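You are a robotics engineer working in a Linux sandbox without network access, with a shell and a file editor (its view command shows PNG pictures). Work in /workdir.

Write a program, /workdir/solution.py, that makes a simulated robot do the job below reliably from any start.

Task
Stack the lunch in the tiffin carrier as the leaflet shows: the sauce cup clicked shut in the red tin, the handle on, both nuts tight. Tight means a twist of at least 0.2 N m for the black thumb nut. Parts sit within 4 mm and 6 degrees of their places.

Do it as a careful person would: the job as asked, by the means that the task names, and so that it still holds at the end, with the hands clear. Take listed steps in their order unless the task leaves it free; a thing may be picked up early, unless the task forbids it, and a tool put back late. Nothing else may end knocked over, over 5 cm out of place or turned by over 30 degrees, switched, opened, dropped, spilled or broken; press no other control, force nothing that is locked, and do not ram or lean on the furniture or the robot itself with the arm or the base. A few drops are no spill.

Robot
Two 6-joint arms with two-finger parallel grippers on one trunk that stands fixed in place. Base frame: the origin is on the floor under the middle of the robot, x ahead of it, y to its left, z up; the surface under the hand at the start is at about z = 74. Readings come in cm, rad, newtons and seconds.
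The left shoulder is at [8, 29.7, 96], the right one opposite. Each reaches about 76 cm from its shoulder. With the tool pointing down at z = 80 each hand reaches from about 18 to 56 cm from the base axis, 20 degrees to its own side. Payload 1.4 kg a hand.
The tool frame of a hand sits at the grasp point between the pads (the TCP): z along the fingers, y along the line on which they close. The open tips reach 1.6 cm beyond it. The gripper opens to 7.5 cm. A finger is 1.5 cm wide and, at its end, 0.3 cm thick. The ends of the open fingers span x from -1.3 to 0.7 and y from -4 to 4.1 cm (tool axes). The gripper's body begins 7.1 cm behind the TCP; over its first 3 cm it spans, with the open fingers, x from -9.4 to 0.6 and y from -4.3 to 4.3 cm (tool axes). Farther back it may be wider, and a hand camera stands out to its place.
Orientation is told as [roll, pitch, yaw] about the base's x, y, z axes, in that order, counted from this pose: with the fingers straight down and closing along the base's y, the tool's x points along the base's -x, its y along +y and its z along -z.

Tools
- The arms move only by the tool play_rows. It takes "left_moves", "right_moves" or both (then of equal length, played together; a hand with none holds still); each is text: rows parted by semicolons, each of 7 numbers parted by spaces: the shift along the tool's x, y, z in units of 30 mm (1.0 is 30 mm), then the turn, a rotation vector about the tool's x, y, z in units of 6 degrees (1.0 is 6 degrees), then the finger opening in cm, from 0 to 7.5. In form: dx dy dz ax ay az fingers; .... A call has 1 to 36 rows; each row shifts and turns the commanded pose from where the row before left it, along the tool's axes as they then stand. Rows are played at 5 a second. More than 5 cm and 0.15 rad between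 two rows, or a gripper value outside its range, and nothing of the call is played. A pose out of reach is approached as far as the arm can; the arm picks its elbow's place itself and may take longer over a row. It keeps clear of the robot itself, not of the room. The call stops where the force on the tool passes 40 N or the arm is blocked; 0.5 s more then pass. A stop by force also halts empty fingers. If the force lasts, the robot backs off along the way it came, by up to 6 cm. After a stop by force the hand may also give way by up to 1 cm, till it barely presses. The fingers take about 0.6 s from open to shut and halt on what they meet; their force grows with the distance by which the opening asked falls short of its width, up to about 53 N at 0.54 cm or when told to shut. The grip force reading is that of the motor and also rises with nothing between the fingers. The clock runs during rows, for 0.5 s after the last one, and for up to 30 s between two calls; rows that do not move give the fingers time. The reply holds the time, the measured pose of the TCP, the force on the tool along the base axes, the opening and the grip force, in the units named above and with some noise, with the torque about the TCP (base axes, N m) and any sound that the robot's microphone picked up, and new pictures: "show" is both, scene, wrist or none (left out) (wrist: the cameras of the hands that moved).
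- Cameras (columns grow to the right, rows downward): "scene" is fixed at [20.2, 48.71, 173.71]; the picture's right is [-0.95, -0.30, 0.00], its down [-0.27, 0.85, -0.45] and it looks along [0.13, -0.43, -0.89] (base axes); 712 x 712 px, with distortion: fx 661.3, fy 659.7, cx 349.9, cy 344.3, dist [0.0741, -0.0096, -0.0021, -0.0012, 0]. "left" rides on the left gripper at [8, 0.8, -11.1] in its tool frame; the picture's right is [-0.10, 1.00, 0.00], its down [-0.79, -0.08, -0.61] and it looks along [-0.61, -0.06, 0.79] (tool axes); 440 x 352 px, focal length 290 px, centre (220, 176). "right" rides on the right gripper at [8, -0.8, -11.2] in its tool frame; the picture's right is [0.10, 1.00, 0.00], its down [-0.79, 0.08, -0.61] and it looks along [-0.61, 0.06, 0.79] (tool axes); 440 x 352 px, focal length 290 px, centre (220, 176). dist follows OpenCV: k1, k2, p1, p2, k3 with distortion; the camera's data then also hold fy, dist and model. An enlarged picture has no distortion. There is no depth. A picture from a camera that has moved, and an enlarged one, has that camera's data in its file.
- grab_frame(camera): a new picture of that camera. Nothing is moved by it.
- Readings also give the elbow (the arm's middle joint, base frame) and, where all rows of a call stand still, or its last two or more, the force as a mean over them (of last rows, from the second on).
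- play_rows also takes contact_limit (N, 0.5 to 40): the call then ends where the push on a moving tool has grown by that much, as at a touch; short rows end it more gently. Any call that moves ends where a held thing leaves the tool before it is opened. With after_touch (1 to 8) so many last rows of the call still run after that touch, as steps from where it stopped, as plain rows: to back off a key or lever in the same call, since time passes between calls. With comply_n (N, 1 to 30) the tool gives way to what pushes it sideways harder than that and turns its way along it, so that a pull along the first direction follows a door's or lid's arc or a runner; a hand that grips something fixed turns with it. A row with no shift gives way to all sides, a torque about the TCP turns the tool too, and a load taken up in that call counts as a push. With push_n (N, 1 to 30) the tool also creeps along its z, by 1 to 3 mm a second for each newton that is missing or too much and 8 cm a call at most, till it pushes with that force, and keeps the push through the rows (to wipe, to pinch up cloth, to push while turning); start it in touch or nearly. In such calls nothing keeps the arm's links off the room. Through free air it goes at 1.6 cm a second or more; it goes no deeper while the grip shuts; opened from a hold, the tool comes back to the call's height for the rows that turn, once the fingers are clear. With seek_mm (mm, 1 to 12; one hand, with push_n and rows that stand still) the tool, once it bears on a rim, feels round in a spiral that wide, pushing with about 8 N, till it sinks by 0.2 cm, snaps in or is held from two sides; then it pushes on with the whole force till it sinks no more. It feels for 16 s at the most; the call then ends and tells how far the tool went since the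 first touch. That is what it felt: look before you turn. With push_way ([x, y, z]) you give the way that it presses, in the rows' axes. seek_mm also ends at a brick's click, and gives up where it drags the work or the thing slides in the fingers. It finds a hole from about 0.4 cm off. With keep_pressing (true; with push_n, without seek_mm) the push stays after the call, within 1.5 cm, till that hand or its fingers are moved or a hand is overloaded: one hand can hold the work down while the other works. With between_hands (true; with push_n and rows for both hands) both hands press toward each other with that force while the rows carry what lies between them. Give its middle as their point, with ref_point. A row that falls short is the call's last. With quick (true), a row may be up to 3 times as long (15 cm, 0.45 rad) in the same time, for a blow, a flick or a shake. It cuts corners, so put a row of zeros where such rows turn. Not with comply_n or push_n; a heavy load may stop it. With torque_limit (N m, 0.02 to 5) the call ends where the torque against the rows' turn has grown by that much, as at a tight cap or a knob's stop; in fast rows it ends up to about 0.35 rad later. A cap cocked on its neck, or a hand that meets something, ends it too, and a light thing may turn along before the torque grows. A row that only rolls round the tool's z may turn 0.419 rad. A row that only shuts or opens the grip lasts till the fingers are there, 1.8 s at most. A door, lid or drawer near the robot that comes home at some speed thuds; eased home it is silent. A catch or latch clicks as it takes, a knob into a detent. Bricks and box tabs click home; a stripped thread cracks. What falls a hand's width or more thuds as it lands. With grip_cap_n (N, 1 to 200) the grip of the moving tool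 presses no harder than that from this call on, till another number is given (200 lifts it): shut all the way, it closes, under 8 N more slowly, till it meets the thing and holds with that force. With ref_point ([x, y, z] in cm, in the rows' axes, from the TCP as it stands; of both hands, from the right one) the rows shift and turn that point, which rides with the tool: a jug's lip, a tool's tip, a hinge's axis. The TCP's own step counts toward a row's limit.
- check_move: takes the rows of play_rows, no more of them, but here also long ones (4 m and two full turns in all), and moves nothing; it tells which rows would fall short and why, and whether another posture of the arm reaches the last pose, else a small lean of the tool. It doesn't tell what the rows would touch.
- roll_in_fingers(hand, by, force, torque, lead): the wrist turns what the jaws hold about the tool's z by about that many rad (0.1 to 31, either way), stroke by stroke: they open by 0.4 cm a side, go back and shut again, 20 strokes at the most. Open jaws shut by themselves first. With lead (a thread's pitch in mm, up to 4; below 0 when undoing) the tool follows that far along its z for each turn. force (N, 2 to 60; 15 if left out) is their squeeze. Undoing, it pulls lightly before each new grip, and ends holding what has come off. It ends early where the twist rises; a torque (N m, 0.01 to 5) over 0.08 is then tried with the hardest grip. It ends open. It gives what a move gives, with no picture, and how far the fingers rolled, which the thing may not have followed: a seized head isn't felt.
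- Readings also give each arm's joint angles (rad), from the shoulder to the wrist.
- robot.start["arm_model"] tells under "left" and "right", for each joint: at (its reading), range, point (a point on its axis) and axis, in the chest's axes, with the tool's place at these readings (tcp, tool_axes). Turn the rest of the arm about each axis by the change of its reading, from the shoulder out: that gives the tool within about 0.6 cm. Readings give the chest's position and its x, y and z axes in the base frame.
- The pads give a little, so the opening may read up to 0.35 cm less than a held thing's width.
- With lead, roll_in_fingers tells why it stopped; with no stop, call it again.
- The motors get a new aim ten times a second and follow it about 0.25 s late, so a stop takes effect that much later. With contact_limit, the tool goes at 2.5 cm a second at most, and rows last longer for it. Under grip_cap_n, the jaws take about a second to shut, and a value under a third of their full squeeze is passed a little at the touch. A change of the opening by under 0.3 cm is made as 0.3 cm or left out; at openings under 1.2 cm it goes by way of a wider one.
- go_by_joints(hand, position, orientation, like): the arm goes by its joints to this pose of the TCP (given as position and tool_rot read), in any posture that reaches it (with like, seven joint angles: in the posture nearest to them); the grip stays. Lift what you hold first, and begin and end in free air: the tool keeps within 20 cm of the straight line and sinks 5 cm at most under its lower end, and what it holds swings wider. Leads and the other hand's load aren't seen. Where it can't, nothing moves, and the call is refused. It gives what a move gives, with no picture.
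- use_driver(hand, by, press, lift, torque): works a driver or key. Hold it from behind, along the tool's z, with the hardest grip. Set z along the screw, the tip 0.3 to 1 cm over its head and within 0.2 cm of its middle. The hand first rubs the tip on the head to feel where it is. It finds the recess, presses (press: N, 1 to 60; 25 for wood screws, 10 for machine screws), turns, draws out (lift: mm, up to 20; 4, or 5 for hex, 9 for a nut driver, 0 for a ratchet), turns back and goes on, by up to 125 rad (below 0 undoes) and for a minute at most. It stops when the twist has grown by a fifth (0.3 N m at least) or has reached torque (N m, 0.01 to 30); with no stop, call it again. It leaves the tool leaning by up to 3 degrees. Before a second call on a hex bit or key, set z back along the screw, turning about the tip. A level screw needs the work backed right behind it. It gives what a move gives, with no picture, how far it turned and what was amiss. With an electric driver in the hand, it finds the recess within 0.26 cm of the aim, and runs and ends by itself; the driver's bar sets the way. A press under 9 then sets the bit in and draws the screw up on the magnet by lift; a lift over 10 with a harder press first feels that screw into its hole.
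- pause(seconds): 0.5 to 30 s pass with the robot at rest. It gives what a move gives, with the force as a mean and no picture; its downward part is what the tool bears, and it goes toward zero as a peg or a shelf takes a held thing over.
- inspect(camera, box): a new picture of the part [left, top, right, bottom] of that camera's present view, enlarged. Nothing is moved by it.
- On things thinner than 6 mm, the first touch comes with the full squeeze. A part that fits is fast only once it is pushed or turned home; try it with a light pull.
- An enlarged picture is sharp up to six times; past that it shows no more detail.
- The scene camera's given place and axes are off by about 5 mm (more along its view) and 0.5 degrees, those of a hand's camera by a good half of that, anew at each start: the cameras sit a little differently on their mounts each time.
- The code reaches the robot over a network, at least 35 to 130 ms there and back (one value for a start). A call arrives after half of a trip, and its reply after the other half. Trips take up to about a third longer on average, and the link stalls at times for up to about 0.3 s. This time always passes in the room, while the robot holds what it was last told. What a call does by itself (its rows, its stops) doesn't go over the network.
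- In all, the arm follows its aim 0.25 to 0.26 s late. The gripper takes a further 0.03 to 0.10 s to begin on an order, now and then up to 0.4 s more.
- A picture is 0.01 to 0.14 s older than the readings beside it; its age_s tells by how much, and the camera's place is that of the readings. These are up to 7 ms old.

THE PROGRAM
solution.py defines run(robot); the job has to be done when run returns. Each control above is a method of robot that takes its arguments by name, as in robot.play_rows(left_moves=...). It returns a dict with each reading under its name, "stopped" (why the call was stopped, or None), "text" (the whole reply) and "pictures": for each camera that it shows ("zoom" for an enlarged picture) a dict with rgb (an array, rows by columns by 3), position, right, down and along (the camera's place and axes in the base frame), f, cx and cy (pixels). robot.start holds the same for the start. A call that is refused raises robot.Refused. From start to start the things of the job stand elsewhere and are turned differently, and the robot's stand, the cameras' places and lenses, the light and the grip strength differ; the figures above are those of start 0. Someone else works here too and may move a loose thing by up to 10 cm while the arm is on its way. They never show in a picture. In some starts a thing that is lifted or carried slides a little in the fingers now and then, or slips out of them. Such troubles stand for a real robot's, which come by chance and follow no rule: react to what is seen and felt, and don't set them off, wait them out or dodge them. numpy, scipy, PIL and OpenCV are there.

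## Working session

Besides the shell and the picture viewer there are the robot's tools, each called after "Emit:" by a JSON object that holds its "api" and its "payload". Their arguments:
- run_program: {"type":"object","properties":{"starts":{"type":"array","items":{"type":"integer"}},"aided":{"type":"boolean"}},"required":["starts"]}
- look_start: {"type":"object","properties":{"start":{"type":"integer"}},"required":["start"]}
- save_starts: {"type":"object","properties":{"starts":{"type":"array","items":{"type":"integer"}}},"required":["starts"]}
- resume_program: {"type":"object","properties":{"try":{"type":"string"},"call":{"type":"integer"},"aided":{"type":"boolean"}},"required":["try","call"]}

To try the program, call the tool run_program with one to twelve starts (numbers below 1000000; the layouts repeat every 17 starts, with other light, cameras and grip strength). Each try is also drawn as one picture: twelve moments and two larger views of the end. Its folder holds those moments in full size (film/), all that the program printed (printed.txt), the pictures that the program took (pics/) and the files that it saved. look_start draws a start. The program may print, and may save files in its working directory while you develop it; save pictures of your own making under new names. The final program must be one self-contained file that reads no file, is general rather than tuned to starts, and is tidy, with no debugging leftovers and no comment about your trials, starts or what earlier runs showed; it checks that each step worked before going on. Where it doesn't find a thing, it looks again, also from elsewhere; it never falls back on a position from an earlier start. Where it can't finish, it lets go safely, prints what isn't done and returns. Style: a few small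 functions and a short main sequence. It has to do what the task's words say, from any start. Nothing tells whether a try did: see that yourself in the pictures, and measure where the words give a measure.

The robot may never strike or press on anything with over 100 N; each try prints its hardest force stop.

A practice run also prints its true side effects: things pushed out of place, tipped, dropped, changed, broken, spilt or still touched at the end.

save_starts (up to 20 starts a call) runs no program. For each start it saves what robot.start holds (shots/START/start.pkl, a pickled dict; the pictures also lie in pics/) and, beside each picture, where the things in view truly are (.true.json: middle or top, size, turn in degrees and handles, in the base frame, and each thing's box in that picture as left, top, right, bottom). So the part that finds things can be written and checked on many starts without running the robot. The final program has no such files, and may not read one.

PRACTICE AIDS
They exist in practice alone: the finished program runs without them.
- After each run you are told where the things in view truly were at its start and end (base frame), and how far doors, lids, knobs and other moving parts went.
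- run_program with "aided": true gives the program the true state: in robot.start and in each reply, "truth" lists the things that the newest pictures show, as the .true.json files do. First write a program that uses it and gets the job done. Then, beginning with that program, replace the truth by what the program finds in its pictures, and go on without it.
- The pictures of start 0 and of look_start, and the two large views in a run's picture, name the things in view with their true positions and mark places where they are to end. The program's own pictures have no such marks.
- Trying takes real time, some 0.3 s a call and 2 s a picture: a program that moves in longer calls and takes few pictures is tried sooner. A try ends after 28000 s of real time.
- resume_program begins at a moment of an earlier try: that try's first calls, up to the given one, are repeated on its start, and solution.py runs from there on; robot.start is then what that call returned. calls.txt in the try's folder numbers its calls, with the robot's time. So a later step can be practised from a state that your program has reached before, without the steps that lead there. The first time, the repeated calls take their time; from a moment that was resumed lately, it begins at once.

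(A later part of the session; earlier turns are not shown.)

```bash
cd /workdir; cat src/p7*.py src/p8*.py
```

```text
# ---------------------------------------------------------------- planning

TIN_GRIP = Grip(width=0.33, opening=2.4, tips=3.35, force=200)
NUT_GRIP = Grip(width=2.6, opening=3.6, tips=0.45, force=200)
GRIPS = {'frame': Grip(0.58, 3.0, 13.0, 200), 'yellow tin': TIN_GRIP, 'green tin': TIN_GRIP, 'red tin': TIN_GRIP,
         'cup': Grip(4.1, 5.2, 1.05, 12), 'cap': Grip(4.8, 5.9, 0.25, 12), 'lid': Grip(3.0, 4.6, 1.6, 200),
         'handle': Grip(1.6, 5.0, 6.1, 200), 'first nut': NUT_GRIP, 'second nut': NUT_GRIP}
# In the leaflet's order: on what each part sits and how high, the two heights at which it is lined up on its
# way down, and what else shows where its seat is.
SEATS = {'yellow tin': Seat('frame', 0.6, (21.2, 16.25), RODS),
         'green tin': Seat('frame', 5.2, (21.2, 16.25), RODS),
         'red tin': Seat('frame', 9.8, (21.2, 16.25), RODS),
         'cup': Seat('red tin', 0.7, (7.2, 1.9), ('red tin',)),
         'cap': Seat('cup', 2.1, (6.4, 3.3), ('red tin',)),
         'lid': Seat('red tin', 4.4, (11.4, 5.6), ('red tin',)),
         'handle': Seat('frame', 14.45, (21.2, 19.65), RODS),
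         'first nut': Seat('first rod', -0.7, (2.0, 0.4), ('first rod', 'handle')),
         'second nut': Seat('second rod', -0.7, (2.0, 0.4), ('second rod', 'handle'))}
NUT_DOWN = -1.3
Carry = namedtuple('Carry', 'cost arm grasp turn')


def lift_of(name):
    """How far over its grasp the hand is clear of a thing."""
    return SHAPES[name].height - GRIPS[name].tips + 2.4


def grasps(name):
    """The tool poses in which a thing can be held, in the thing's own frame."""
    around = np.radians(np.arange(0, 360, 15))
    across = around[np.abs(np.sin(around)) > 0.7]
    if 'tin' in name:
        spots = [(5.35 * np.cos(a), 5.35 * np.sin(a), a + s * np.pi / 2) for a in across for s in (-1, 1)]
    elif name == 'frame':
        spots = [(x, 0, a) for x in (-ROD, ROD) for a in across]
    else:
        spots = [(0, 0, a) for a in (around[::12] if name == 'handle' else around)]
    from_pads = pose((0 if name in NUTS else 0.4, 0, -0.7))
    upright = [tool_pose((x, y, GRIPS[name].tips + 0.9 * np.cos(tilt) + np.sin(tilt)), yaw, tilt) @ from_pads
               for tilt in np.radians((0, 10, 20, 30)) for x, y, yaw in spots]
    leans = np.radians((0, -15, 15, -30, 30) if name == 'handle' else [0])
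    return [pose((0, 0, 7.4), (lean, 0, 0)) @ pose((0, 0, -7.4)) @ G for lean in leans for G in upright]


def alike(name):
    """The turns that leave a thing the same."""
    return [level(0, 0, 0, a) for a in np.arange(0, 6.28, SHAPES[name].period or 15 * DEG)]


def strain(arm, name):
    """A function that tells how awkward it is to grip a thing at a tool pose and to rise from there; infinite if impossible."""
    clearance, grip, known = arm.world.obstacles(arm, [arm.world.other(arm).side, name]), GRIPS[name], {}

    def cost(T, rise):
        qs = [arm.solve(raised(T, h)) for h in (0, rise / 2, rise)]
        room = min(map(joint_room, qs))
        if room < 0.04:
            return np.inf
        free = min([clearance(q, grip.opening) for q in qs] + [clearance(qs[0], grip.width)])
        crowding = 0.1 * max(38 - arm.world.other(arm).distance(T[:3, 3]), 0)
        return 0.1 / room + 0.6 / (free + 0.1) + (1 + T[2, 2]) * 3 + crowding if free > 0 else np.inf

    def remembered(T, rise):
        key = (*T.round(2).ravel(), rise)
        if key not in known:
            known[key] = cost(T, rise)
        return known[key]
    return remembered


def best_carry(world, name, start, goal, rise):
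    """The easiest way for one arm to take a thing from start to goal, where it may be turned to suit."""
    best = Carry(np.inf, None, None, None)
    for arm in world.arms.values():
        costs = strain(arm, name)
        for G in grasps(name):
            taking = costs(start @ G, lift_of(name))
            for turn in alike(name) if taking < best.cost else ():
                total = taking + costs(goal @ turn @ G, rise)
                if total < best.cost:
                    best = Carry(total, arm, G, turn)
    return best


def seat_pose(world, name, height=None):
    seat = SEATS[name]
    return raised(level(*world.pose(seat.base)[:3, 3], yaw_of(world.pose(seat.base))), seat.height if height is None else height)


def carry_to_seat(world, name, start):
    rise = SEATS[name].stations[0] - SEATS[name].height
    return best_carry(world, name, start, seat_pose(world, name), rise)


def places_between_trays(world, margin):
    """Places on a grid that lie so far inside the outline of both trays, and so on the table."""
    hull = ConvexHull(np.vstack([apply(world.pose(tray), SHAPES[tray].points)[:, :2] for tray in TRAYS]))
    X = np.array([(x, y, TABLE) for x in range(15, 66) for y in range(-50, 41)], float)
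    return X[(X[:, :2] @ hull.equations[:, :2].T + hull.equations[:, 2]).max(1) < -margin]


def stands(world):
    """Poses for the frame at which the hands can work on its top, the best first."""
    X, (left, right), now = places_between_trays(world, 4.5), world.arms.values(), world.pose('frame')
    X, options = X[world.off_trays(X) > 9.5], []
    for yaw in np.radians(np.arange(-90, 90, 15)):
        along = ROD * np.array([np.cos(yaw), np.sin(yaw), 0])
        rods = np.max([np.minimum(left.distance(X + s * along), right.distance(X + s * along)) for s in (-1, 1)], 0)
        cost = (3 * (rods - 36.5).clip(0) + 0.7 * (left.distance(X) - 44).clip(0) + (right.distance(X) - 42).clip(0)
                + (33 - X[:, 0]).clip(0) + 2 * abs(np.sin(yaw - 0.2)) + 0.1 * np.linalg.norm(X - now[:3, 3], axis=1))
        options.append((cost.min(), level(*X[cost.argmin()], yaw)))
    return [T for _, T in sorted(options, key=lambda option: option[0])]


def free_spots(world, name):
    """Poses at which a thing can be put down, well apart from each other, the nearest to both arms first."""
    size, places = SHAPES[name].radius, []
    X = places_between_trays(world, size)
    room = np.min([np.linalg.norm(X[:, :2] - world.pose(other)[:2, 3], axis=1) - SHAPES[other].radius
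                   for other in world.things if other not in (name, *TRAYS)], 0) - size
    X = X[(np.abs(world.off_trays(X)) > size + 2) & (room > 3)]
    for place in X[np.argsort(np.maximum(*(arm.distance(X) for arm in world.arms.values())))]:
        if all(np.linalg.norm(place - other) > 4 for other in places):
            places.append(place)
    yaws = (0, np.pi / 2) if SHAPES[name].period else (0,)
    return [level(*place[:2], world.floor(name, place), yaw) for place in places[:30] for yaw in yaws]


def relay(world, name):
    """A free spot from which a part can go to its seat, or at least one nearer to that, and the carry to it."""
    start, last, options = world.pose(name), nearest_arm(world, seat_pose(world, name)[:3, 3]), []
    for spot in free_spots(world, name):
        there = best_carry(world, name, start, spot, lift_of(name))
        if there.arm:
            onward = carry_to_seat(world, name, spot)
            options.append((there.cost + min(onward.cost, 100 + last.distance(spot[:3, 3])), spot, there, onward))
        if sum(option[0] < 100 for option in options) > 4:
            break
    for _, spot, there, onward in sorted(options, key=lambda option: option[0]):
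        visits = [(there.arm, there.turn @ there.grasp)] + [(onward.arm, onward.grasp)] * bool(onward.arm)
        if all(arm.route(raised(spot @ G, lift_of(name))) for arm, G in visits):
            return spot, there
    raise Trouble(f'the {name} is out of reach')


def add_rods(world):
    for rod, x in zip(RODS, (ROD, -ROD)):
        world.put(rod, world.pose('frame') @ pose((x, 0, ROD_TOP)), RIGID, 'frame')


def stroke(arm, nut):
    """The longest run of grasps through which the hand can turn a seated nut clockwise and touch nothing else.

    The tool is tilted so that the wrist stands over the nut and the backs of the fingers pass the handle.
    """
    clearance, low = arm.world.obstacles(arm, [nut, arm.world.other(arm).side]), seat_pose(arm.world, nut, NUT_DOWN)
    reached = lambda G, rise: joint_room(arm.solve(raised(low @ G, rise))) > 0.07
    free = lambda G: reached(G, 0.6) and clearance(arm.solve(low @ G), NUT_GRIP.opening) > 0.3
    runs = [[]]
    for tilt in np.radians((15, 22)):
        yaws = arm.polar(low)[1] - yaw_of(low) + np.radians(np.arange(180, -180, -5))
        around = [tool_pose((0, 0, 1.7), yaw, tilt) @ pose((0.15, 0, -0.7)) for yaw in yaws]
        runs += [list(itertools.dropwhile(lambda G: not reached(G, 0.6 + lift_of(nut)), run))
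                 for ok, run in itertools.groupby(around, free) if ok]
    return max(runs, key=len)


# ---------------------------------------------------------------- handling

TOUCH, TIGHT = 12, 0.3


def holds(arm, name):
    return GRIPS[name].width * 0.8 - 0.12 < arm.width < GRIPS[name].width + 0.35


def spread_fingers(arm):
    """Opens the empty hand wide where there is room, so that its camera has a free view."""
    if arm.opening < OPEN and arm.world.obstacles(arm)(arm.q, OPEN) > 0.8:
        arm.fingers(OPEN)


def approach(arm, name, G, opening):
    """Brings the open fingers down to the pose G on a thing, which the hand's camera measures on the way."""
    world, planned, company = arm.world, arm.world.pose(name), stack(arm.world) * (name in stack(arm.world))
    arm.fingers(opening)
    go(arm, raised(planned @ G, lift_of(name)))
    for height in (lift_of(name), lift_of(name) - 1.7):
        arm.settle(raised(world.pose(name) @ G, height), 0.15)
        world.errors.loosen('frame' if company else name, RESTING / 2)
        seen = world.look(arm, [name], company)
        if seen[name] is False or not any(seen.values()) or gap(world.pose(name), planned)[0] > 1.5:
            raise Trouble(f'the {name} is not where it was')
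    arm.settle(raised(world.pose(name) @ G, height), 0.08)
    if arm.move(world.pose(name) @ G, 0.5, contact_limit=TOUCH):
        raise Trouble(f'the fingers met something at the {name}')
    arm.settle(world.pose(name) @ G, 0.06)


def grip(arm, name, force):
    arm.fingers(0, grip_cap_n=force)
    if not holds(arm, name):
        raise Trouble(f'the fingers missed the {name}')


def take(arm, name, G):
    """Grips a thing with the tool at G on it."""
    world = arm.world
    approach(arm, name, G, GRIPS[name].opening)
    grip(arm, name, GRIPS[name].force)
    if name == 'frame' or name not in stack(world):
        world.homes[name] = world.pose(name)
    world.put(name, world.pose(name), HELD, arm.side)


def sight(world, name, eyes, marks=()):
    """Measures a part, and with marks the stack too. If the part is not where it was, it is sought a little farther off.

    Gives what measure gives for the part, and whether the stack was seen.
    """
    for slack in (CREPT, SLID):
        world.errors.loosen(name, slack)
        looks = [world.look(eye, [name, *marks], stack(world) if marks else ()) for eye in eyes]
        verdicts = [look[name] for look in looks if look[name] is not None]
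        if any(verdicts) or not verdicts:
            break
    return max(verdicts, default=None), any(look[thing] for look in looks for thing in look if thing != name)


def check_hold(arm, name):
    if not holds(arm, name) or sight(arm.world, name, [arm])[0] is False:
        raise Trouble(f'the {name} has slipped')


def pick_up(arm, name, G):
    take(arm, name, G)
    arm.withdraw(3)
    check_hold(arm, name)


def tool_for(arm, name, T):
    """The tool pose that gives the held thing the pose T."""
    return T @ inv(arm.world.pose(name)) @ arm.tool()


def lower(arm, name, T, heights):
    """Lowers the held thing through these heights over the pose T, until it touches."""
    any(arm.move(tool_for(arm, name, raised(T, height)), 0.4, contact_limit=TOUCH) for height in heights)


def let_go(arm, name, T, carrier=None):
    """Opens the fingers on a thing that now rests at T, and rises from it."""
    arm.fingers(GRIPS[name].opening)
    arm.world.put(name, T, HELD if carrier else RESTING, carrier)
    arm.withdraw(int(lift_of(name)))
    spread_fingers(arm)


def set_down(arm, name, spot):
    """Puts the held thing down on a free spot."""
    go(arm, tool_for(arm, name, raised(spot, 4)))
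    arm.world.errors.loosen(name, HELD)
    sight(arm.world, name, [arm])
    arm.settle(tool_for(arm, name, raised(spot, 2)), 0.15)
    lower(arm, name, spot, (0.6, 0.2, 0))
    let_go(arm, name, spot)


def within_reach(world, name):
    """How a part can be carried to its seat. If no arm reaches both, it is first handed on by way of free spots."""
    for _ in range(4):
        park_both(world)
        carry = carry_to_seat(world, name, world.pose(name))
        if carry.arm:
            return carry
        spot, carry = relay(world, name)
        pick_up(carry.arm, name, carry.grasp)
        set_down(carry.arm, name, spot @ carry.turn)
    raise Trouble(f'the {name} is out of reach')


def stack(world):
    """The frame and what is on it."""
    return [name for name in world.things if 'frame' in world.groups(name)]


def post_watcher(carry, name, elsewhere=False):
    """Brings the other arm's camera to where it sees the part come down on its seat, out of the carrying arm's way."""
    arm, world, seat = carry.arm, carry.arm.world, SEATS[name]
    watcher, kept = world.other(arm), (arm.q, arm.width, world.things[name])
    way = [seat_pose(world, name, height) @ carry.turn for height in spread(seat.height, seat.stations[0], 4)]
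    spread_fingers(watcher)
    arm.planned = [part for T in (*way, raised(world.pose(name), 3)) for part in arm.parts(arm.solve(T @ carry.grasp))]
    station = seat_pose(world, name, seat.stations[1]) @ carry.turn
    arm.q, arm.width, world.things[name] = arm.solve(station @ carry.grasp), GRIPS[name].width, (None, station)
    views = good_views(watcher, [name, *seat.marks], elsewhere)
    arm.q, arm.width, world.things[name] = kept
    try:
        go_to_first(watcher, views)
    finally:
        arm.planned = []


def observe(arm, name):
    return sight(arm.world, name, (arm, arm.world.other(arm)), SEATS[name].marks)


def miss(world, name, T):
    """How far a part's two ends are from those of the pose T: sideways, and in height."""
    ends = np.array([(x, 0, 3) for x in (-1, 1)]) * (min(SHAPES[name].radius, ROD), 0, SHAPES[name].period > 0)
    off = apply(world.pose(name), ends) - apply(T, ends)
    return np.linalg.norm(off[:, :2], axis=1).max(), np.abs(off[:, 2]).max()


def line_up(carry, name, height, within):
    """Steers the held part to a height over its seat. Where one line of view leaves doubt, the watcher takes another."""
    arm, world = carry.arm, carry.arm.world
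    goal = lambda: seat_pose(world, name, height) @ carry.turn
    for attempt in range(10):
        arm.settle(tool_for(arm, name, goal()), 0.7 * within)
        seen = observe(arm, name)
        if not holds(arm, name) or seen[0] is False:
            raise Trouble(f'the {name} has slipped')
        if not all(seen) or world.doubt(name, SEATS[name].base) > within + 0.015 * (attempt + 1):
            post_watcher(carry, name, elsewhere=True)
            seen = observe(arm, name)
        aside, above = miss(world, name, goal())
        if all(seen) and aside < within + 0.005 * attempt and above < within + 0.1:
            return
    raise Trouble(f'the {name} could not be lined up')


def descend(carry, name, heights, within):
    """Lowers the held part through these heights over its seat, and checks that it got there."""
    arm, world = carry.arm, carry.arm.world
    lower(arm, name, seat_pose(world, name, 0) @ carry.turn, heights)
    world.errors.loosen(name, HELD)
    world.errors.loosen('frame', RESTING / 4)
    if observe(arm, name)[0] is False or max(miss(world, name, seat_pose(world, name, heights[-1]) @ carry.turn)) > within:
        raise Trouble(f'the {name} was caught on its way down')
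```

```bash
cd /workdir; cat src/p9*.py dev/dbg.py; cat dev/resume.sh dev/show.py dev/ev.py dev/lib.py
```

```text
# ---------------------------------------------------------------- the steps of the job

def move_frame(world, name):
    """Draws the frame by one rod to where the hands reach its top."""
    park_both(world)
    start = world.pose(name)
    for goal in stands(world):
        carry = best_carry(world, name, start, goal, lift_of(name))
        if carry.arm:
            break
    else:
        raise Trouble('the frame is out of reach')
    arm, goal = carry.arm, goal @ carry.turn
    take(arm, name, carry.grasp)
    shift, turn = goal[:3, 3] - start[:3, 3], wrap(yaw_of(goal) - yaw_of(start))
    way = [pose(shift * t) @ start @ level(0, 0, 0, turn * t) @ carry.grasp
           for t in np.linspace(0, 1, 2 + int(np.linalg.norm(shift) + 14 * abs(turn)))]
    arm.move(raised(way[0], 1.2), 0.5)
    arm.play([raised(T, 1.2) for T in way])
    arm.move(way[-1], 0.4)
    let_go(arm, name, goal)
    world.errors.loosen(name, 2 * RESTING)
    watch(arm, [name])
    if not world.look(arm, [name])[name]:
        find(world, name, goal[:3, 3], 10)
    if gap(world.pose(name), goal)[0] > 2.5:
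        raise Trouble('the frame did not come along')
    add_rods(world)


def seated(world, name):
    """Whether a part sits in its place, as far as it has been measured."""
    T, seat = world.pose(name), seat_pose(world, name)
    aside = min(miss(world, name, seat @ turn)[0] for turn in alike(name))
    return aside < 0.4 and -0.9 < T[2, 3] - seat[2, 3] < 0.25 and T[2, 2] > np.cos(4 * DEG)


def check_seated(arm, name):
    """Makes sure that a part that was let go sits in its place."""
    world = arm.world
    world.errors.loosen('frame', RESTING / 2)
    for attempt in range(3):
        if attempt:
            watch(world.other(arm), [name], elsewhere=True)
        if all(observe(arm, name)) and seated(world, name):
            T = world.pose(name)
            return world.put(name, level(*T[:2, 3], seat_pose(world, name)[2, 3], yaw_of(T)), SEATED, 'frame')
    raise Trouble(f'the {name} does not sit right')


def seat_part(world, name):
    """Takes a part, lines it up over its seat and lets it down there."""
    carry, seat = within_reach(world, name), SEATS[name]
    arm, (high, low) = carry.arm, seat.stations
    post_watcher(carry, name)
    world.errors.loosen('frame', RESTING / 2)
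    seen = set(world.look(world.other(arm), stack(world)).values())
    if False in seen and True not in seen:
        raise Trouble('the frame is not where it was')
    world.look(world.other(arm), seat.marks, stack(world))
    pick_up(arm, name, carry.grasp)
    go(arm, tool_for(arm, name, seat_pose(world, name, high) @ carry.turn))
    world.errors.loosen(name, HELD)
    line_up(carry, name, high, 0.25)
    line_up(carry, name, low, 0.06)
    if seat.base == 'frame':
        descend(carry, name, low - np.array([0.5, 1.1, 1.9]), 0.7)
        low -= 1.9
    descend(carry, name, [*spread(low, seat.height + 0.6, 4)[1:], *seat.height + np.array([0.2, 0, 0])], 0.4)
    let_go(arm, name, seat_pose(world, name) @ carry.turn, 'frame')
    check_seated(arm, name)


def press_cap(world):
    """Presses the cap home with the shut fingers, harder each time until it snaps."""
    _, arm, G, _ = best_carry(world, 'cap', world.pose('cap'), world.pose('cap'), lift_of('cap'))
    if not arm:
        raise Trouble('the cap is out of reach')
    park(world.other(arm))
    G = pose((0, 0, SHAPES['cap'].height + 0.6) - apply(G, (0, 0, 1.6))) @ G
    approach(arm, 'cap', G, GRIPS['cap'].opening)
    arm.fingers(0, grip_cap_n=200)
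    over = arm.tool()
    for force in (12, 20, 30):
        if not world.clicked:
            arm.play([], rest=15, push_n=force, push_way=(-over[2, :3]).round(3).tolist())
    if not world.clicked:
        arm.move(raised(over, -3), 0.1, contact_limit=35)
    arm.settle(raised(over, 5), 0.3)
    spread_fingers(arm)
    if not world.clicked:
        raise Trouble('the cap did not click shut')


def tighten(world, nut):
    """Screws a nut down stroke by stroke, until the twist has stopped two strokes in a row."""
    park_both(world)
    arm, grasps = max(((arm, stroke(arm, nut)) for arm in world.arms.values()), key=lambda option: len(option[1]))
    if len(grasps) < 7:
        raise Trouble(f'there is no room to turn the {nut}')
    height = lambda: world.pose(nut)[2, 3] - seat_pose(world, nut, 0)[2, 3]
    upright = lambda: level(*world.pose(nut)[:3, 3], yaw_of(world.pose('frame')))
    world.put(nut, upright(), SEATED, 'frame')
    approach(arm, nut, grasps[0], NUT_GRIP.opening)
    stops, lead = 0, np.linspace(0, 0.002 * len(grasps), len(grasps))
    for _ in range(700 // len(grasps)):
        grip(arm, nut, 25)
        forth = [raised(upright() @ G, -down) for G, down in zip(grasps, lead)]
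        stops = stops + 1 if arm.play(forth[1:], torque_limit=TIGHT) else 0
        arm.fingers(NUT_GRIP.opening)
        reached = int(np.argmin([gap(arm.tool(), T)[1] for T in forth]))
        arm.play(forth[reached::-1])
        world.errors.loosen('frame', RESTING / (1 if stops else 4))
        world.errors.loosen(nut, CREPT)
        if not world.look(arm, [nut, 'handle'], stack(world))[nut]:
            raise Trouble(f'the {nut} is not where it was')
        if stops == 2:
            break
        arm.settle(upright() @ grasps[0], 0.06)
    arm.withdraw(3)
    spread_fingers(arm)
    if stops < 2 or height() > NUT_DOWN + 0.3:
        raise Trouble(f'the {nut} did not come down tight')


def install(world, name):
    if name not in stack(world) or not seated(world, name):
        seat_part(world, name)
    if name == 'cap' and not world.clicked:
        press_cap(world)
    if name in NUTS:
        tighten(world, name)


# ---------------------------------------------------------------- when a step goes wrong

def free_hands(world):
    """Puts back what the hands hold and parks them."""
    for arm in world.arms.values():
        for name in world.load(arm):
            if arm.width > 0.12 and name != 'frame':
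                arm.withdraw()
                set_down(arm, name, world.homes[name])
            else:
                T = world.pose(name)
                let_go(arm, name, T if seated_over(world, name) else level(*T[:2, 3], world.floor(name, T[:3, 3]), yaw_of(T)))
        if arm.opening == 0:
            arm.fingers(min(arm.width + 1.2, OPEN))
        arm.withdraw()
        spread_fingers(arm)
    park_both(world)


def seated_over(world, name):
    return name in SEATS and np.linalg.norm((world.pose(name) - seat_pose(world, name))[:2, 3]) < 2


def find_again(world, name):
    """Measures the frame and a part anew: where they were, else the part on its seat or on the table around."""
    world.errors.cov *= 2
    arm, parts = nearest_arm(world, world.pose('frame')[:3, 3]), [part for part in stack(world) if part != name]
    if len(set(parts) - {'frame', *RODS}):
        for slack in (2, 6, 12):
            watch(arm, parts[-1:], elsewhere=slack > 2)
            world.errors.loosen('frame', slack * RESTING * (1, 1, 0, 0, 0, 1))
            if sum(map(bool, world.look(arm, parts).values())) > 1:
                break
    else:
        for rod in RODS:
            world.things.pop(rod, None)
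        find(world, 'frame', world.pose('frame')[:3, 3], 12)
    if name != 'frame':
        add_rods(world)
        last = world.pose(name)
        if seated_over(world, name):
            world.put(name, level(*seat_pose(world, name)[:3, 3], yaw_of(last)), SLID, 'frame')
            for attempt in range(3):
                watch(arm, [name], elsewhere=attempt > 0)
                seen = sight(world, name, [arm], SEATS[name].marks)[0]
            if seen:
                return
        find(world, name, last[:3, 3], 12)


def persist(world, step, *names):
    """Does a step; after a trouble it frees the hands, looks again and repeats it. Tells whether it came off."""
    for attempt in range(6):
        try:
            if attempt:
                free_hands(world)
                for name in names:
                    find_again(world, name)
            step(world, *names)
            return True
        except (Trouble, world.robot.Refused) as trouble:
            print(f'Trouble: {trouble}')
    return False


STEPS = [(survey,), (move_frame, 'frame'), *((install, name) for name in SEATS), (tighten, NUTS[0])]


def run(robot):
    world = World(robot)
    undone = list(itertools.dropwhile(lambda step: persist(world, *step), STEPS))
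    persist(world, free_hands)
    for step, *names in undone:
        print('Not done:', step.__name__, *names)


import pickle, time, base64, zlib, traceback
FITS = []; _state = dict(n=0, call=0); _logf = []
def log(*a): _logf.append(f"{_state['call']:4d} " + ' '.join(str(x) for x in a))
np.set_printoptions(precision=2, suppress=True, linewidth=200)
_view0 = Arm.view
def _view(self, picture):
    v = _view0(self, picture); v.picture = picture; _state['n'] += 1; v.n = _state['n']; v.side = self.side; return v
Arm.view = _view
_fit0 = View.fit
def _fit(self, shape, T, S):
    r = _fit0(self, shape, T, S); self.last = r
    if r[3] > 0.2: FITS.append(dict(n=self.n, call=_state['call'], side=self.side, pic=self.picture, name=self.name, T=T, S=S, r=r, bodies=self.tags, world=self.eye @ T @ pose(r[0][:3], r[0][3:]), mode=_state.get('mode')))
    return r
View.fit = _fit
_ALL = [*FINGERS, *HAND, CAMERA, *ARM, *SHAPES.values()]
_aim0 = World.aim
def _aim(self, view, arm, name):
    _aim0(self, view, arm, name); view.name = name; view.eye = arm.eye()
    view.tags = [([i for i, b in enumerate(_ALL) if b is body][0], T.astype(np.float32)) for body, T in view.bodies]
World.aim = _aim
_meas0 = World.measure
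def _meas(self, view, arm, name):
    _state['mode'] = 'measure'; r = _meas0(self, view, arm, name); _state['mode'] = 'search'
    if r is not None: FITS[-1]['ok'] = r; log(f'    see {arm.side[0]}#{view.n} {name} {r} hits {view.last[2]:.2f} share {view.last[3]:.2f} x {view.last[0][:3]} {np.degrees(view.last[0][3:]).round(1)}')
    return r
World.measure = _meas
_move0 = Arm.move
def _move(self, T, *a, **k):
    s = self.tool(); r = _move0(self, T, *a, **k); e = self.tool()
    log(f'   move {self.side[0]} by {T[:3,3]-s[:3,3]} err {e[:3,3]-T[:3,3]} {np.degrees(twist(inv(T)@e)[3:]).round(1)} F {self.robot.last.get(self.side+"_wrist_force")} w {self.width}'); return r
Arm.move = _move
def _fmt(a):
    if isinstance(a, (str, int, bool)) or a is None: return str(a)
    if isinstance(a, (float, np.floating)): return f'{a:.3f}'
    if isinstance(a, np.bool_): return str(a)
    if isinstance(a, Arm): return a.side
    if isinstance(a, Carry): return f'Carry({a.cost:.1f} {a.arm and a.arm.side} tilt {np.degrees(np.arccos(-a.grasp[2,2])) if a.arm else 0:.0f})'
    if isinstance(a, np.ndarray) and a.shape == (4, 4): return f'{a[:3,3]}/{np.degrees(yaw_of(a)):.0f}'
    if isinstance(a, np.ndarray): return str(a)
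    if isinstance(a, (tuple, list)) and len(a) < 5: return '(' + ','.join(map(_fmt, a)) + ')'
    return '.'
_miss0 = miss
def _trace(name, before=False):
    f = globals().get(name)
    if not f: return
    def g(*a, **k):
        args = ' '.join(x for x in map(_fmt, a) if x != '.')
        if before: log(f'> {name} {args}')
        try: r = f(*a, **k)
        except Trouble as e:
            if not getattr(e, 'told', 0): log(f'TROUBLE in {name}: {e}'); e.told = 1; _state.get('world') and checkpoint(_state['world'], 'trouble%d' % _state['call'])
            raise
        if not before: log(f'  {name} {args} -> {_fmt(r)}')
        return r
    g.__name__ = name; globals()[name] = g
for _n in 'approach check_hold let_go move_frame set_down within_reach post_watcher line_up descend find seat_part press_cap tighten free_hands find_again check_seated go grip'.split(): _trace(_n, True)
for _n in 'miss sight carry_to_seat relay watch'.split(): _trace(_n)
_doubt0 = World.doubt
def _doubt(self, a, b):
    r = _doubt0(self, a, b); log(f'  doubt {r:.3f}'); return r
World.doubt = _doubt
def dump():
    open('log.txt', 'w').write('\n'.join(_logf) + '\n'); pickle.dump(FITS, open('fits.pkl', 'wb'))
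def checkpoint(w, tag):
    arms = {s: {k: v for k, v in a.__dict__.items() if k not in ('world', 'robot', 'errors', 'lens')} for s, a in w.arms.items()}
    lens = {s: dict(f=a.lens.f, cx=a.lens.centre[0] + .5, cy=a.lens.centre[1] + .5) for s, a in w.arms.items()}
    extra = {k: v for k, v in w.__dict__.items() if k not in ('robot', 'errors', 'arms')}
    pickle.dump(dict(call=_state['call'], errors=w.errors.__dict__, arms=arms, lens=lens, extra=extra), open(f'cp_{tag}.pkl', 'wb')); log('CHECKPOINT', tag)
def restore(robot, d):
    w = World.__new__(World); w.robot = robot; w.errors = Filter(); w.errors.__dict__.update(d['errors']); w.__dict__.update(d['extra']); w.arms = {}
    for s, x in d['arms'].items():
        a = w.arms[s] = Arm.__new__(Arm); a.__dict__.update(x); a.world, a.robot, a.errors = w, robot, w.errors
        a.lens = View(dict(rgb=np.ones((352, 440, 3), np.uint8), **d['lens'][s]))
    _state['call'] = d['call']; _state['world'] = w
    return w
class Spy:
    def __init__(s, robot): s.robot = robot; s.start = robot.start; s.Refused = robot.Refused
    def __getattr__(s, k):
        f = getattr(s.robot, k)
        def g(**a):
            r = f(**a); _state['call'] += 1
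            snd = r.get('sound') or [l for l in r['text'].split('\n') if 'sound' in l.lower() or 'heard' in l.lower()]
            if r.get('stopped') or snd: log('  !!', k, r.get('stopped'), snd)
            if 'torque_limit' in a: log('  turn', r['right_torque' if 'right_moves' in a else 'left_torque'], r['right_wrist_force' if 'right_moves' in a else 'left_wrist_force'])
            s.last = r
            return r
        return g
def tell(spy, *names):
    r = spy.grab_frame(camera='scene')
    log('TRUTH', [(t['name'], t['centre'], t['foot_top_z'], t['yaw'], t.get('tilt')) for t in r.get('truth') or [] if any(n in t['name'] for n in names)])
def guarded(f):
    t = time.process_time()
    try: f()
    except Trouble as e: print('TROUBLE', e)
    except Exception: print(traceback.format_exc()[-700:])
    finally:
        dump(); print('cpu', round(time.process_time() - t), 'calls', _state['call'])
_route0 = Arm.route
def _route(self, T):
    self.last_goal = T; r = _route0(self, T)
    if not r: log(f'  no route {self.side} {self.polar(self.tool())} -> {self.polar(T)}')
    return r
Arm.route = _route

_seated0 = seated
def seated(w, n):
    global miss
    m = miss; miss = _miss0; r = _seated0(w, n); miss = m
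    log('  seated', n, r, (inv(seat_pose(w, n)) @ w.pose(n))[:3, 3], 'tilt %.1f' % np.degrees(np.arccos(min(1, w.pose(n)[2, 2])))); return r
_stroke0 = stroke
def stroke(arm, n):
    r = _stroke0(arm, n); log('  stroke', arm.side, len(r)); return r
STEPS = [(globals()[s[0].__name__], *s[1:]) for s in STEPS]
_persist0 = persist
def persist(w, step, *names):
    _state['world'] = w; i = [k for k, s in enumerate(STEPS) if s == (step, *names)]
    if i: checkpoint(w, 'step%d' % i[0])
    if step is move_frame: log('SURVEY', {n: _fmt(w.pose(n)) for n in w.things})
    return _persist0(w, step, *names)
_run0 = run
def run(robot, first=0):
    global World
    spy = Spy(robot)
    if 'CP' in globals():
        w = restore(spy, CP); first = FIRST
        for a in w.arms.values(): a.read(robot.start if 'left_position' in robot.start else robot.pause(seconds=0.5))
    else: w = World(spy)
    def go():
        undone = list(itertools.dropwhile(lambda step: persist(w, *step), STEPS[first:])); persist(w, free_hands)
        print('UNDONE' if undone else 'ALL DONE', [(s[0].__name__, *s[1:]) for s in undone][:1])
    guarded(go)
#!/bin/bash
# resume.sh RUN TAG exp.py
python3 - "$1" "$2" <<'P' > /tmp/cp_embed.py
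import sys,pickle,base64,zlib
b=open(f'/workdir/runs/{sys.argv[1]}/cp_{sys.argv[2]}.pkl','rb').read()
print('CP=pickle.loads(zlib.decompress(base64.b64decode(%r)))'%base64.b64encode(zlib.compress(b)).decode())
print('call',pickle.loads(b)['call'],file=sys.stderr)
P
cd /workdir; ./build.sh dev/dbg.py /tmp/cp_embed.py $3
exec(open('/workdir/dev/ev.py').read())
def pics(d,ns,scale=1,cols=3,out='/tmp/f.png',names=None):
    F=load(d); ims=[]
    for n in ns:
        fs=[f for f in F if f['n']==n and f['mode']=='measure' and (not names or f['name'] in names)]
        if not fs: continue
        v=fview(fs[0]); im=cv2.resize(np.clip(v.rgb[...,::-1]*(100/v.rgb.mean()),0,255).astype(np.uint8),(440*scale,352*scale),interpolation=cv2.INTER_CUBIC); k=440*scale/v.rgb.shape[1]
        for i,f in enumerate(fs):
            v=fview(f); x=f['r'][0]
            for u in v.points(SHAPES[f['name']],f['T']@pose(x[:3],x[3:]),spacing=7)[1]: cv2.circle(im,tuple((((u+.5)*k-.5)*16).astype(int)),10,(0,255,0) if f.get('ok') else (0,0,255) if f.get('ok') is not None else (255,128,0),-1,cv2.LINE_AA,4)
            cv2.putText(im,f"{f['side'][0]}#{n} {f['name']} {f['r'][2]:.2f} {f['r'][3]:.2f}",(2,12+12*i),0,.4,(0,255,255),1)
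        ims.append(im)
    ims+=[ims[0]*0]*(-len(ims)%cols); cv2.imwrite(out,np.vstack([np.hstack(ims[i:i+cols]) for i in range(0,len(ims),cols)]))
if __name__=='__main__': pics('runs/'+sys.argv[1],[int(a) for a in sys.argv[4:]],int(sys.argv[2]),int(sys.argv[3]))
exec(open('/workdir/dev/lib.py').read())
LAY=pickle.load(open('dev/layouts.pkl','rb'))
LAY[11]['grey tray']=level(50.1,14,74,-np.pi/2)
ALL=[*FINGERS,*HAND,CAMERA,*ARM,*SHAPES.values()]
def load(d): return pickle.load(open(d+'/fits.pkl','rb'))
def fview(f):
    v=View(f['pic']); v.bodies=[(ALL[i],T.astype(float)) for i,T in f['bodies']]; return v
def fdraw(f,scale=1,r=None):
    v=fview(f); r=r or f['r']; x=r[0]
    im=cv2.resize(np.clip(v.rgb[...,::-1]*(100/v.rgb.mean()),0,255).astype(np.uint8),None,fx=scale,fy=scale,interpolation=cv2.INTER_CUBIC)
    for T,c in ((f['T'],(0,0,255)),(f['T']@pose(x[:3],x[3:]),(0,255,0))):
        for u in v.points(SHAPES[f['name']],T,spacing=7)[1]: cv2.circle(im,tuple((((u+.5)*scale-.5)*16).astype(int)),12,c,-1,cv2.LINE_AA,4)
    cv2.putText(im,f"{f['side'][0]}#{f['n']} {f['name']} {r[2]:.2f} {r[3]:.2f} {f.get('ok')}",(2,im.shape[0]-6),0,.5,(0,255,255),1); return im
import sys,glob,pickle,json,time,os
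sys.path.insert(0,'/workdir')
from mont import mont
for _f in sorted(glob.glob('/workdir/src/p*.py')): exec(compile(open(_f).read(),_f,'exec'))
exec(open('/workdir/dev/truth.py').read())
np.set_printoptions(precision=2,suppress=True,linewidth=160)
class Fake:
    def __init__(s,start): s.start=start
```

```bash
cd /workdir; ls runs | tail -14; for s in 52; do echo == $s; cat runs/019_start$s/printed.txt | head -12; grep -n "TROUBLE" runs/019_start$s/log.txt | head; done; grep -n -m1 -B14 "TROUBLE" runs/019_start52/log.txt | cut -c1-220
```

```text
017_start54
018_start54
019_start51
019_start52
019_start53
019_start56
019_start57
019_start58
019_start59
019_start61
019_start62
019_start63
019_start66
019_start67
== 52
Trouble: the frame is not where it was
Trouble: the frame is not where it was
Trouble: the frame is not where it was
Trouble: the frame is not where it was
Trouble: the frame is not where it was
Trouble: the frame is not where it was
UNDONE [('move_frame', 'frame')]
cpu 48 calls 132
83:  65 TROUBLE in approach: the frame is not where it was
100:  78 TROUBLE in approach: the frame is not where it was
117:  91 TROUBLE in approach: the frame is not where it was
134: 104 TROUBLE in approach: the frame is not where it was
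151: 117 TROUBLE in approach: the frame is not where it was
167: 129 TROUBLE in approach: the frame is not where it was
69-  55     see r#41 brown tray True hits 0.80 share 0.35 x [ 0.13 -0.01 -0.14] [-0.1 -0.3  0.5]
70-  55     see r#41 lid True hits 1.00 share 0.81 x [-0.11  0.01  0.05] [-0.  -0.1 -0.1]
71-  58     see r#42 handle True hits 0.94 share 0.29 x [ 0.24 -0.3  -0.35] [ 0.  -0.3  0.1]
72-  58     see r#42 yellow tin True hits 0.91 share 0.80 x [-0.02 -1.36  0.85] [-0.1 -0.8 -0.7]
73-  58     see r#42 grey tray True hits 1.00 share 0.65 x [ 0.01 -0.    0.05] [0.2 0.2 0.3]
74-  58     see r#42 green tin True hits 0.96 share 0.50 x [ 0.08 -0.02 -0.01] [-0.1  0.1  0.1]
75-  58     see r#42 cup False hits 0.46 share 0.97 x [-0.02  0.26 -0.15] [0.  0.1 0.1]
76-  59     see r#43 frame True hits 0.86 share 0.74 x [0.06 0.05 0.1 ] [ 0.  -0.1 -0. ]
77-  59 CHECKPOINT step1
78-  59 SURVEY {'red tin': '[ 36.96 -33.66  74.4 ]/87', 'brown tray': '[ 44.09 -30.1   74.01]/87', 'lid': '[ 51.33 -38.97  74.41]/0', 'handle': '[ 44.73 -20.    74.36]/177', 'yellow tin': '[37.14 25.36 74.45]/91', 'grey 
79-  59 > move_frame frame
80-  60 > approach right frame [ 7.    0.7  14.69]/90 3.000
81-  61 > go right [40.4  -0.91 97.23]/-92
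82-  64    move r by [ 0.17 -0.42 -0.12] err [0.04 0.05 0.05] [-0.1 -0.1  0.1] F [-6.3, -2.9, -2.2] w 2.94
83:  65 TROUBLE in approach: the frame is not where it was
```

```bash
cd /workdir; grep -n -m1 -B22 "TROUBLE" runs/019_start66/log.txt | cut -c1-200; echo;  grep -n -m1 -B34 "TROUBLE" runs/019_start53/log.txt | cut -c1-200
```

```text
101- 103 > within_reach yellow tin
102- 104   carry_to_seat yellow tin [28.65 19.96 74.44]/87 -> Carry(2.2 left tilt 30)
103- 104 > post_watcher Carry(2.2 left tilt 30) yellow tin
104- 107     see r#59 frame True hits 0.90 share 0.31 x [-0.03  0.15  0.12] [-0.  -0.2 -0.3]
105- 107     see r#59 first rod True hits 0.89 share 1.00 x [ 0.91 -1.72 -0.72] [-0.  -0.  -0.1]
106- 107     see r#59 second rod True hits 0.92 share 1.00 x [-0.14 -2.26 -0.99] [-0.  0.  0.]
107- 108     see r#60 frame True hits 0.91 share 0.29 x [0.01 0.01 0.01] [-0.  0.  0.]
108- 108     see r#60 first rod True hits 1.00 share 1.00 x [ 1.84 -3.4  -1.48] [-0.  0. -0.]
109- 108     see r#60 second rod True hits 0.90 share 1.00 x [-0.12 -2.18 -0.95] [0. 0. 0.]
110- 108 > approach left yellow tin [2.07 4.98 5.04]/150 2.400
111- 109 > go left [23.78 22.25 83.52]/-123
112- 111    move l by [ 0.47 -0.21  0.27] err [ 0.01  0.05 -0.08] [-0.1 -0.2 -0.1] F [-1.7, 2.7, -0.4] w 2.41
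113- 112     see l#61 yellow tin True hits 0.82 share 0.67 x [ 0.   -0.38  0.05] [-0.3 -0.1 -0.1]
114- 113    move l by [ 0.33 -0.07 -1.59] err [-0.03  0.11  0.2 ] [ 0.1  0.1 -0.1] F [-1.4, -0.1, 2.5] w 2.41
115- 114     see l#62 yellow tin True hits 0.81 share 0.65 x [ 0.05 -0.02  0.02] [-0. -0.  0.]
116- 115    move l by [ 0.06 -0.06 -0.18] err [-0.05  0.02 -0.12] [-0.2  0.   0.1] F [-2.1, 2.0, 0.4] w 2.41
117- 116    move l by [ 0.05 -0.02 -2.23] err [ 0.08 -0.09  1.96] [-0. -0.  0.] F [1.2, 0.4, 1.7] w 2.41
118- 117    move l by [-0.08  0.09 -1.96] err [ 0.08 -0.09  1.96] [ 0. -0.  0.] F [0.6, 0.7, 2.2] w 2.41
119- 118    move l by [-0.08  0.09 -1.96] err [ 0.08 -0.09  1.95] [ 0. -0.  0.] F [1.0, 0.8, 2.3] w 2.41
120- 119    move l by [-0.08  0.09 -1.95] err [ 0.07 -0.08  1.95] [-0. -0.  0.] F [-0.8, 1.3, 2.2] w 2.41
121- 120    move l by [-0.07  0.08 -1.95] err [ 0.07 -0.08  1.95] [-0.   0.   0.1] F [0.4, 0.4, 1.9] w 2.41
122- 120 > grip left yellow tin 200
123: 121 TROUBLE in grip: the fingers missed the yellow tin

203- 120     see r#56 frame True hits 0.78 share 0.29 x [-0.06 -0.1   0.05] [-0.2  0.1  0.1]
204- 120     see r#56 yellow tin True hits 0.91 share 0.57 x [-0.05  0.06  0.02] [ 0.2  0.2 -0. ]
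205- 121     see l#57 frame True hits 0.78 share 0.49 x [-0.01  0.07  0.01] [-0.  0. -0.]
206- 121     see l#57 yellow tin True hits 0.92 share 0.43 x [0.02 0.07 0.05] [0.1 0.1 0. ]
207- 121   sight yellow tin (right,left) (first rod,second rod) -> (True,True)
208- 121   miss yellow tin [ 33.21 -12.3   74.6 ]/-30 -> (0.108,0.069)
209- 121 > let_go right yellow tin [ 33.21 -12.3   74.6 ]/-30 frame
210- 123    move r by [0. 0. 7.] err [-0.04  0.1   0.01] [-0.4 -0.3 -0.2] F [0.5, 1.0, -3.1] w 2.36
211- 124 > check_seated right yellow tin
212- 125     see r#58 frame True hits 0.78 share 0.19 x [-0.06  0.27  0.04] [-0.1  0.1 -2.2]
213- 125     see r#58 yellow tin True hits 0.93 share 0.45 x [-0.13  0.23 -0.11] [-0.2 -0.2  2.3]
214- 125     see r#58 first rod True hits 0.96 share 1.00 x [0.06 0.01 0.02] [-0.  0.  0.]
215- 126     see l#59 frame False hits 0.57 share 0.62 x [ 0.04 -0.12  0.02] [-0. -0.  0.]
216- 126     see l#59 yellow tin True hits 0.94 share 0.79 x [0.04 0.   0.08] [0.3 0.1 0.1]
217- 126     see l#59 first rod True hits 0.90 share 0.67 x [ 0.3  -1.34  0.68] [-0. -0.  0.]
218- 126   sight yellow tin (right,left) (first rod,second rod) -> (True,True)
219- 126   seated yellow tin False [ 0.08 -0.25 -0.1 ] tilt 0.1
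220- 127   watch left (yellow tin) -> True
221- 128     see r#60 frame True hits 0.78 share 0.19 x [-0.    0.01  0.01] [-0.   0.  -0.2]
222- 128     see r#60 yellow tin True hits 0.95 share 0.45 x [-0.01 -0.   -0.01] [-0. -0.  0.]
223- 128     see r#60 first rod True hits 0.99 share 1.00 x [ 0.03 -0.    0.  ] [-0. -0. -0.]
224- 129     see l#61 frame True hits 0.69 share 0.57 x [-0.38 -0.09  0.27] [0.6 0.2 0.2]
225- 129     see l#61 yellow tin True hits 0.92 share 0.92 x [ 0.04 -0.03  0.08] [ 0.1  0.3 -0.1]
226- 129     see l#61 first rod True hits 0.95 share 1.00 x [-2.38  1.45 -0.04] [ 0. -0. -0.]
227- 129   sight yellow tin (right,left) (first rod,second rod) -> (True,True)
228- 129   seated yellow tin False [ 0.09 -0.25 -0.04] tilt 0.1
229- 130   watch left (yellow tin) -> True
230- 131     see r#62 frame True hits 0.78 share 0.19 x [-0.   -0.    0.01] [-0.  0. -0.]
231- 131     see r#62 yellow tin True hits 0.93 share 0.46 x [ 0.02 -0.   -0.05] [-0.  0.  0.]
232- 131     see r#62 first rod True hits 0.99 share 1.00 x [ 0.04 -0.    0.01] [-0. -0. -0.]
233- 132     see l#63 frame False hits 0.56 share 0.61 x [-0.31  0.01  0.11] [0.  0.1 0.1]
234- 132     see l#63 yellow tin True hits 0.95 share 0.84 x [0.31 0.13 0.09] [ 0.1 -0.2  0.1]
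235- 132   sight yellow tin (right,left) (first rod,second rod) -> (True,True)
236- 132   seated yellow tin False [ 0.08 -0.25 -0.08] tilt 0.1
237: 132 TROUBLE in check_seated: the yellow tin does not sit right
```

```bash
cd /workdir; python3 dev/show.py 019_start53 1 3 56 57 58 59 61 63; sed -n 112,122p runs/019_start66/calls.txt | cut -c1-330; ls runs/019_start66/ runs/019_start66/pics | head -30
```

```text
112 219.2 s inspect
113 220.6 s play_rows
114 220.7 s inspect
115 221.9 s play_rows
116 222.8 s play_rows
117 223.5 s play_rows
118 224.3 s play_rows
119 225.0 s play_rows
120 225.8 s play_rows
121 227.5 s play_rows
122 229.2 s play_rows
runs/019_start66/:
calls.txt
cp_step0.pkl
cp_step1.pkl
cp_step2.pkl
cp_trouble121.pkl
cp_trouble155.pkl
cp_trouble189.pkl
cp_trouble224.pkl
cp_trouble259.pkl
cp_trouble293.pkl
film
film.png
fits.pkl
log.txt
pics
printed.txt
solution.py

runs/019_start66/pics:
000_left.json
000_left.png
000_right.json
000_right.png
000_scene.json
000_scene.png
004_left.json
004_left.png
005_right.json
005_right.png
```

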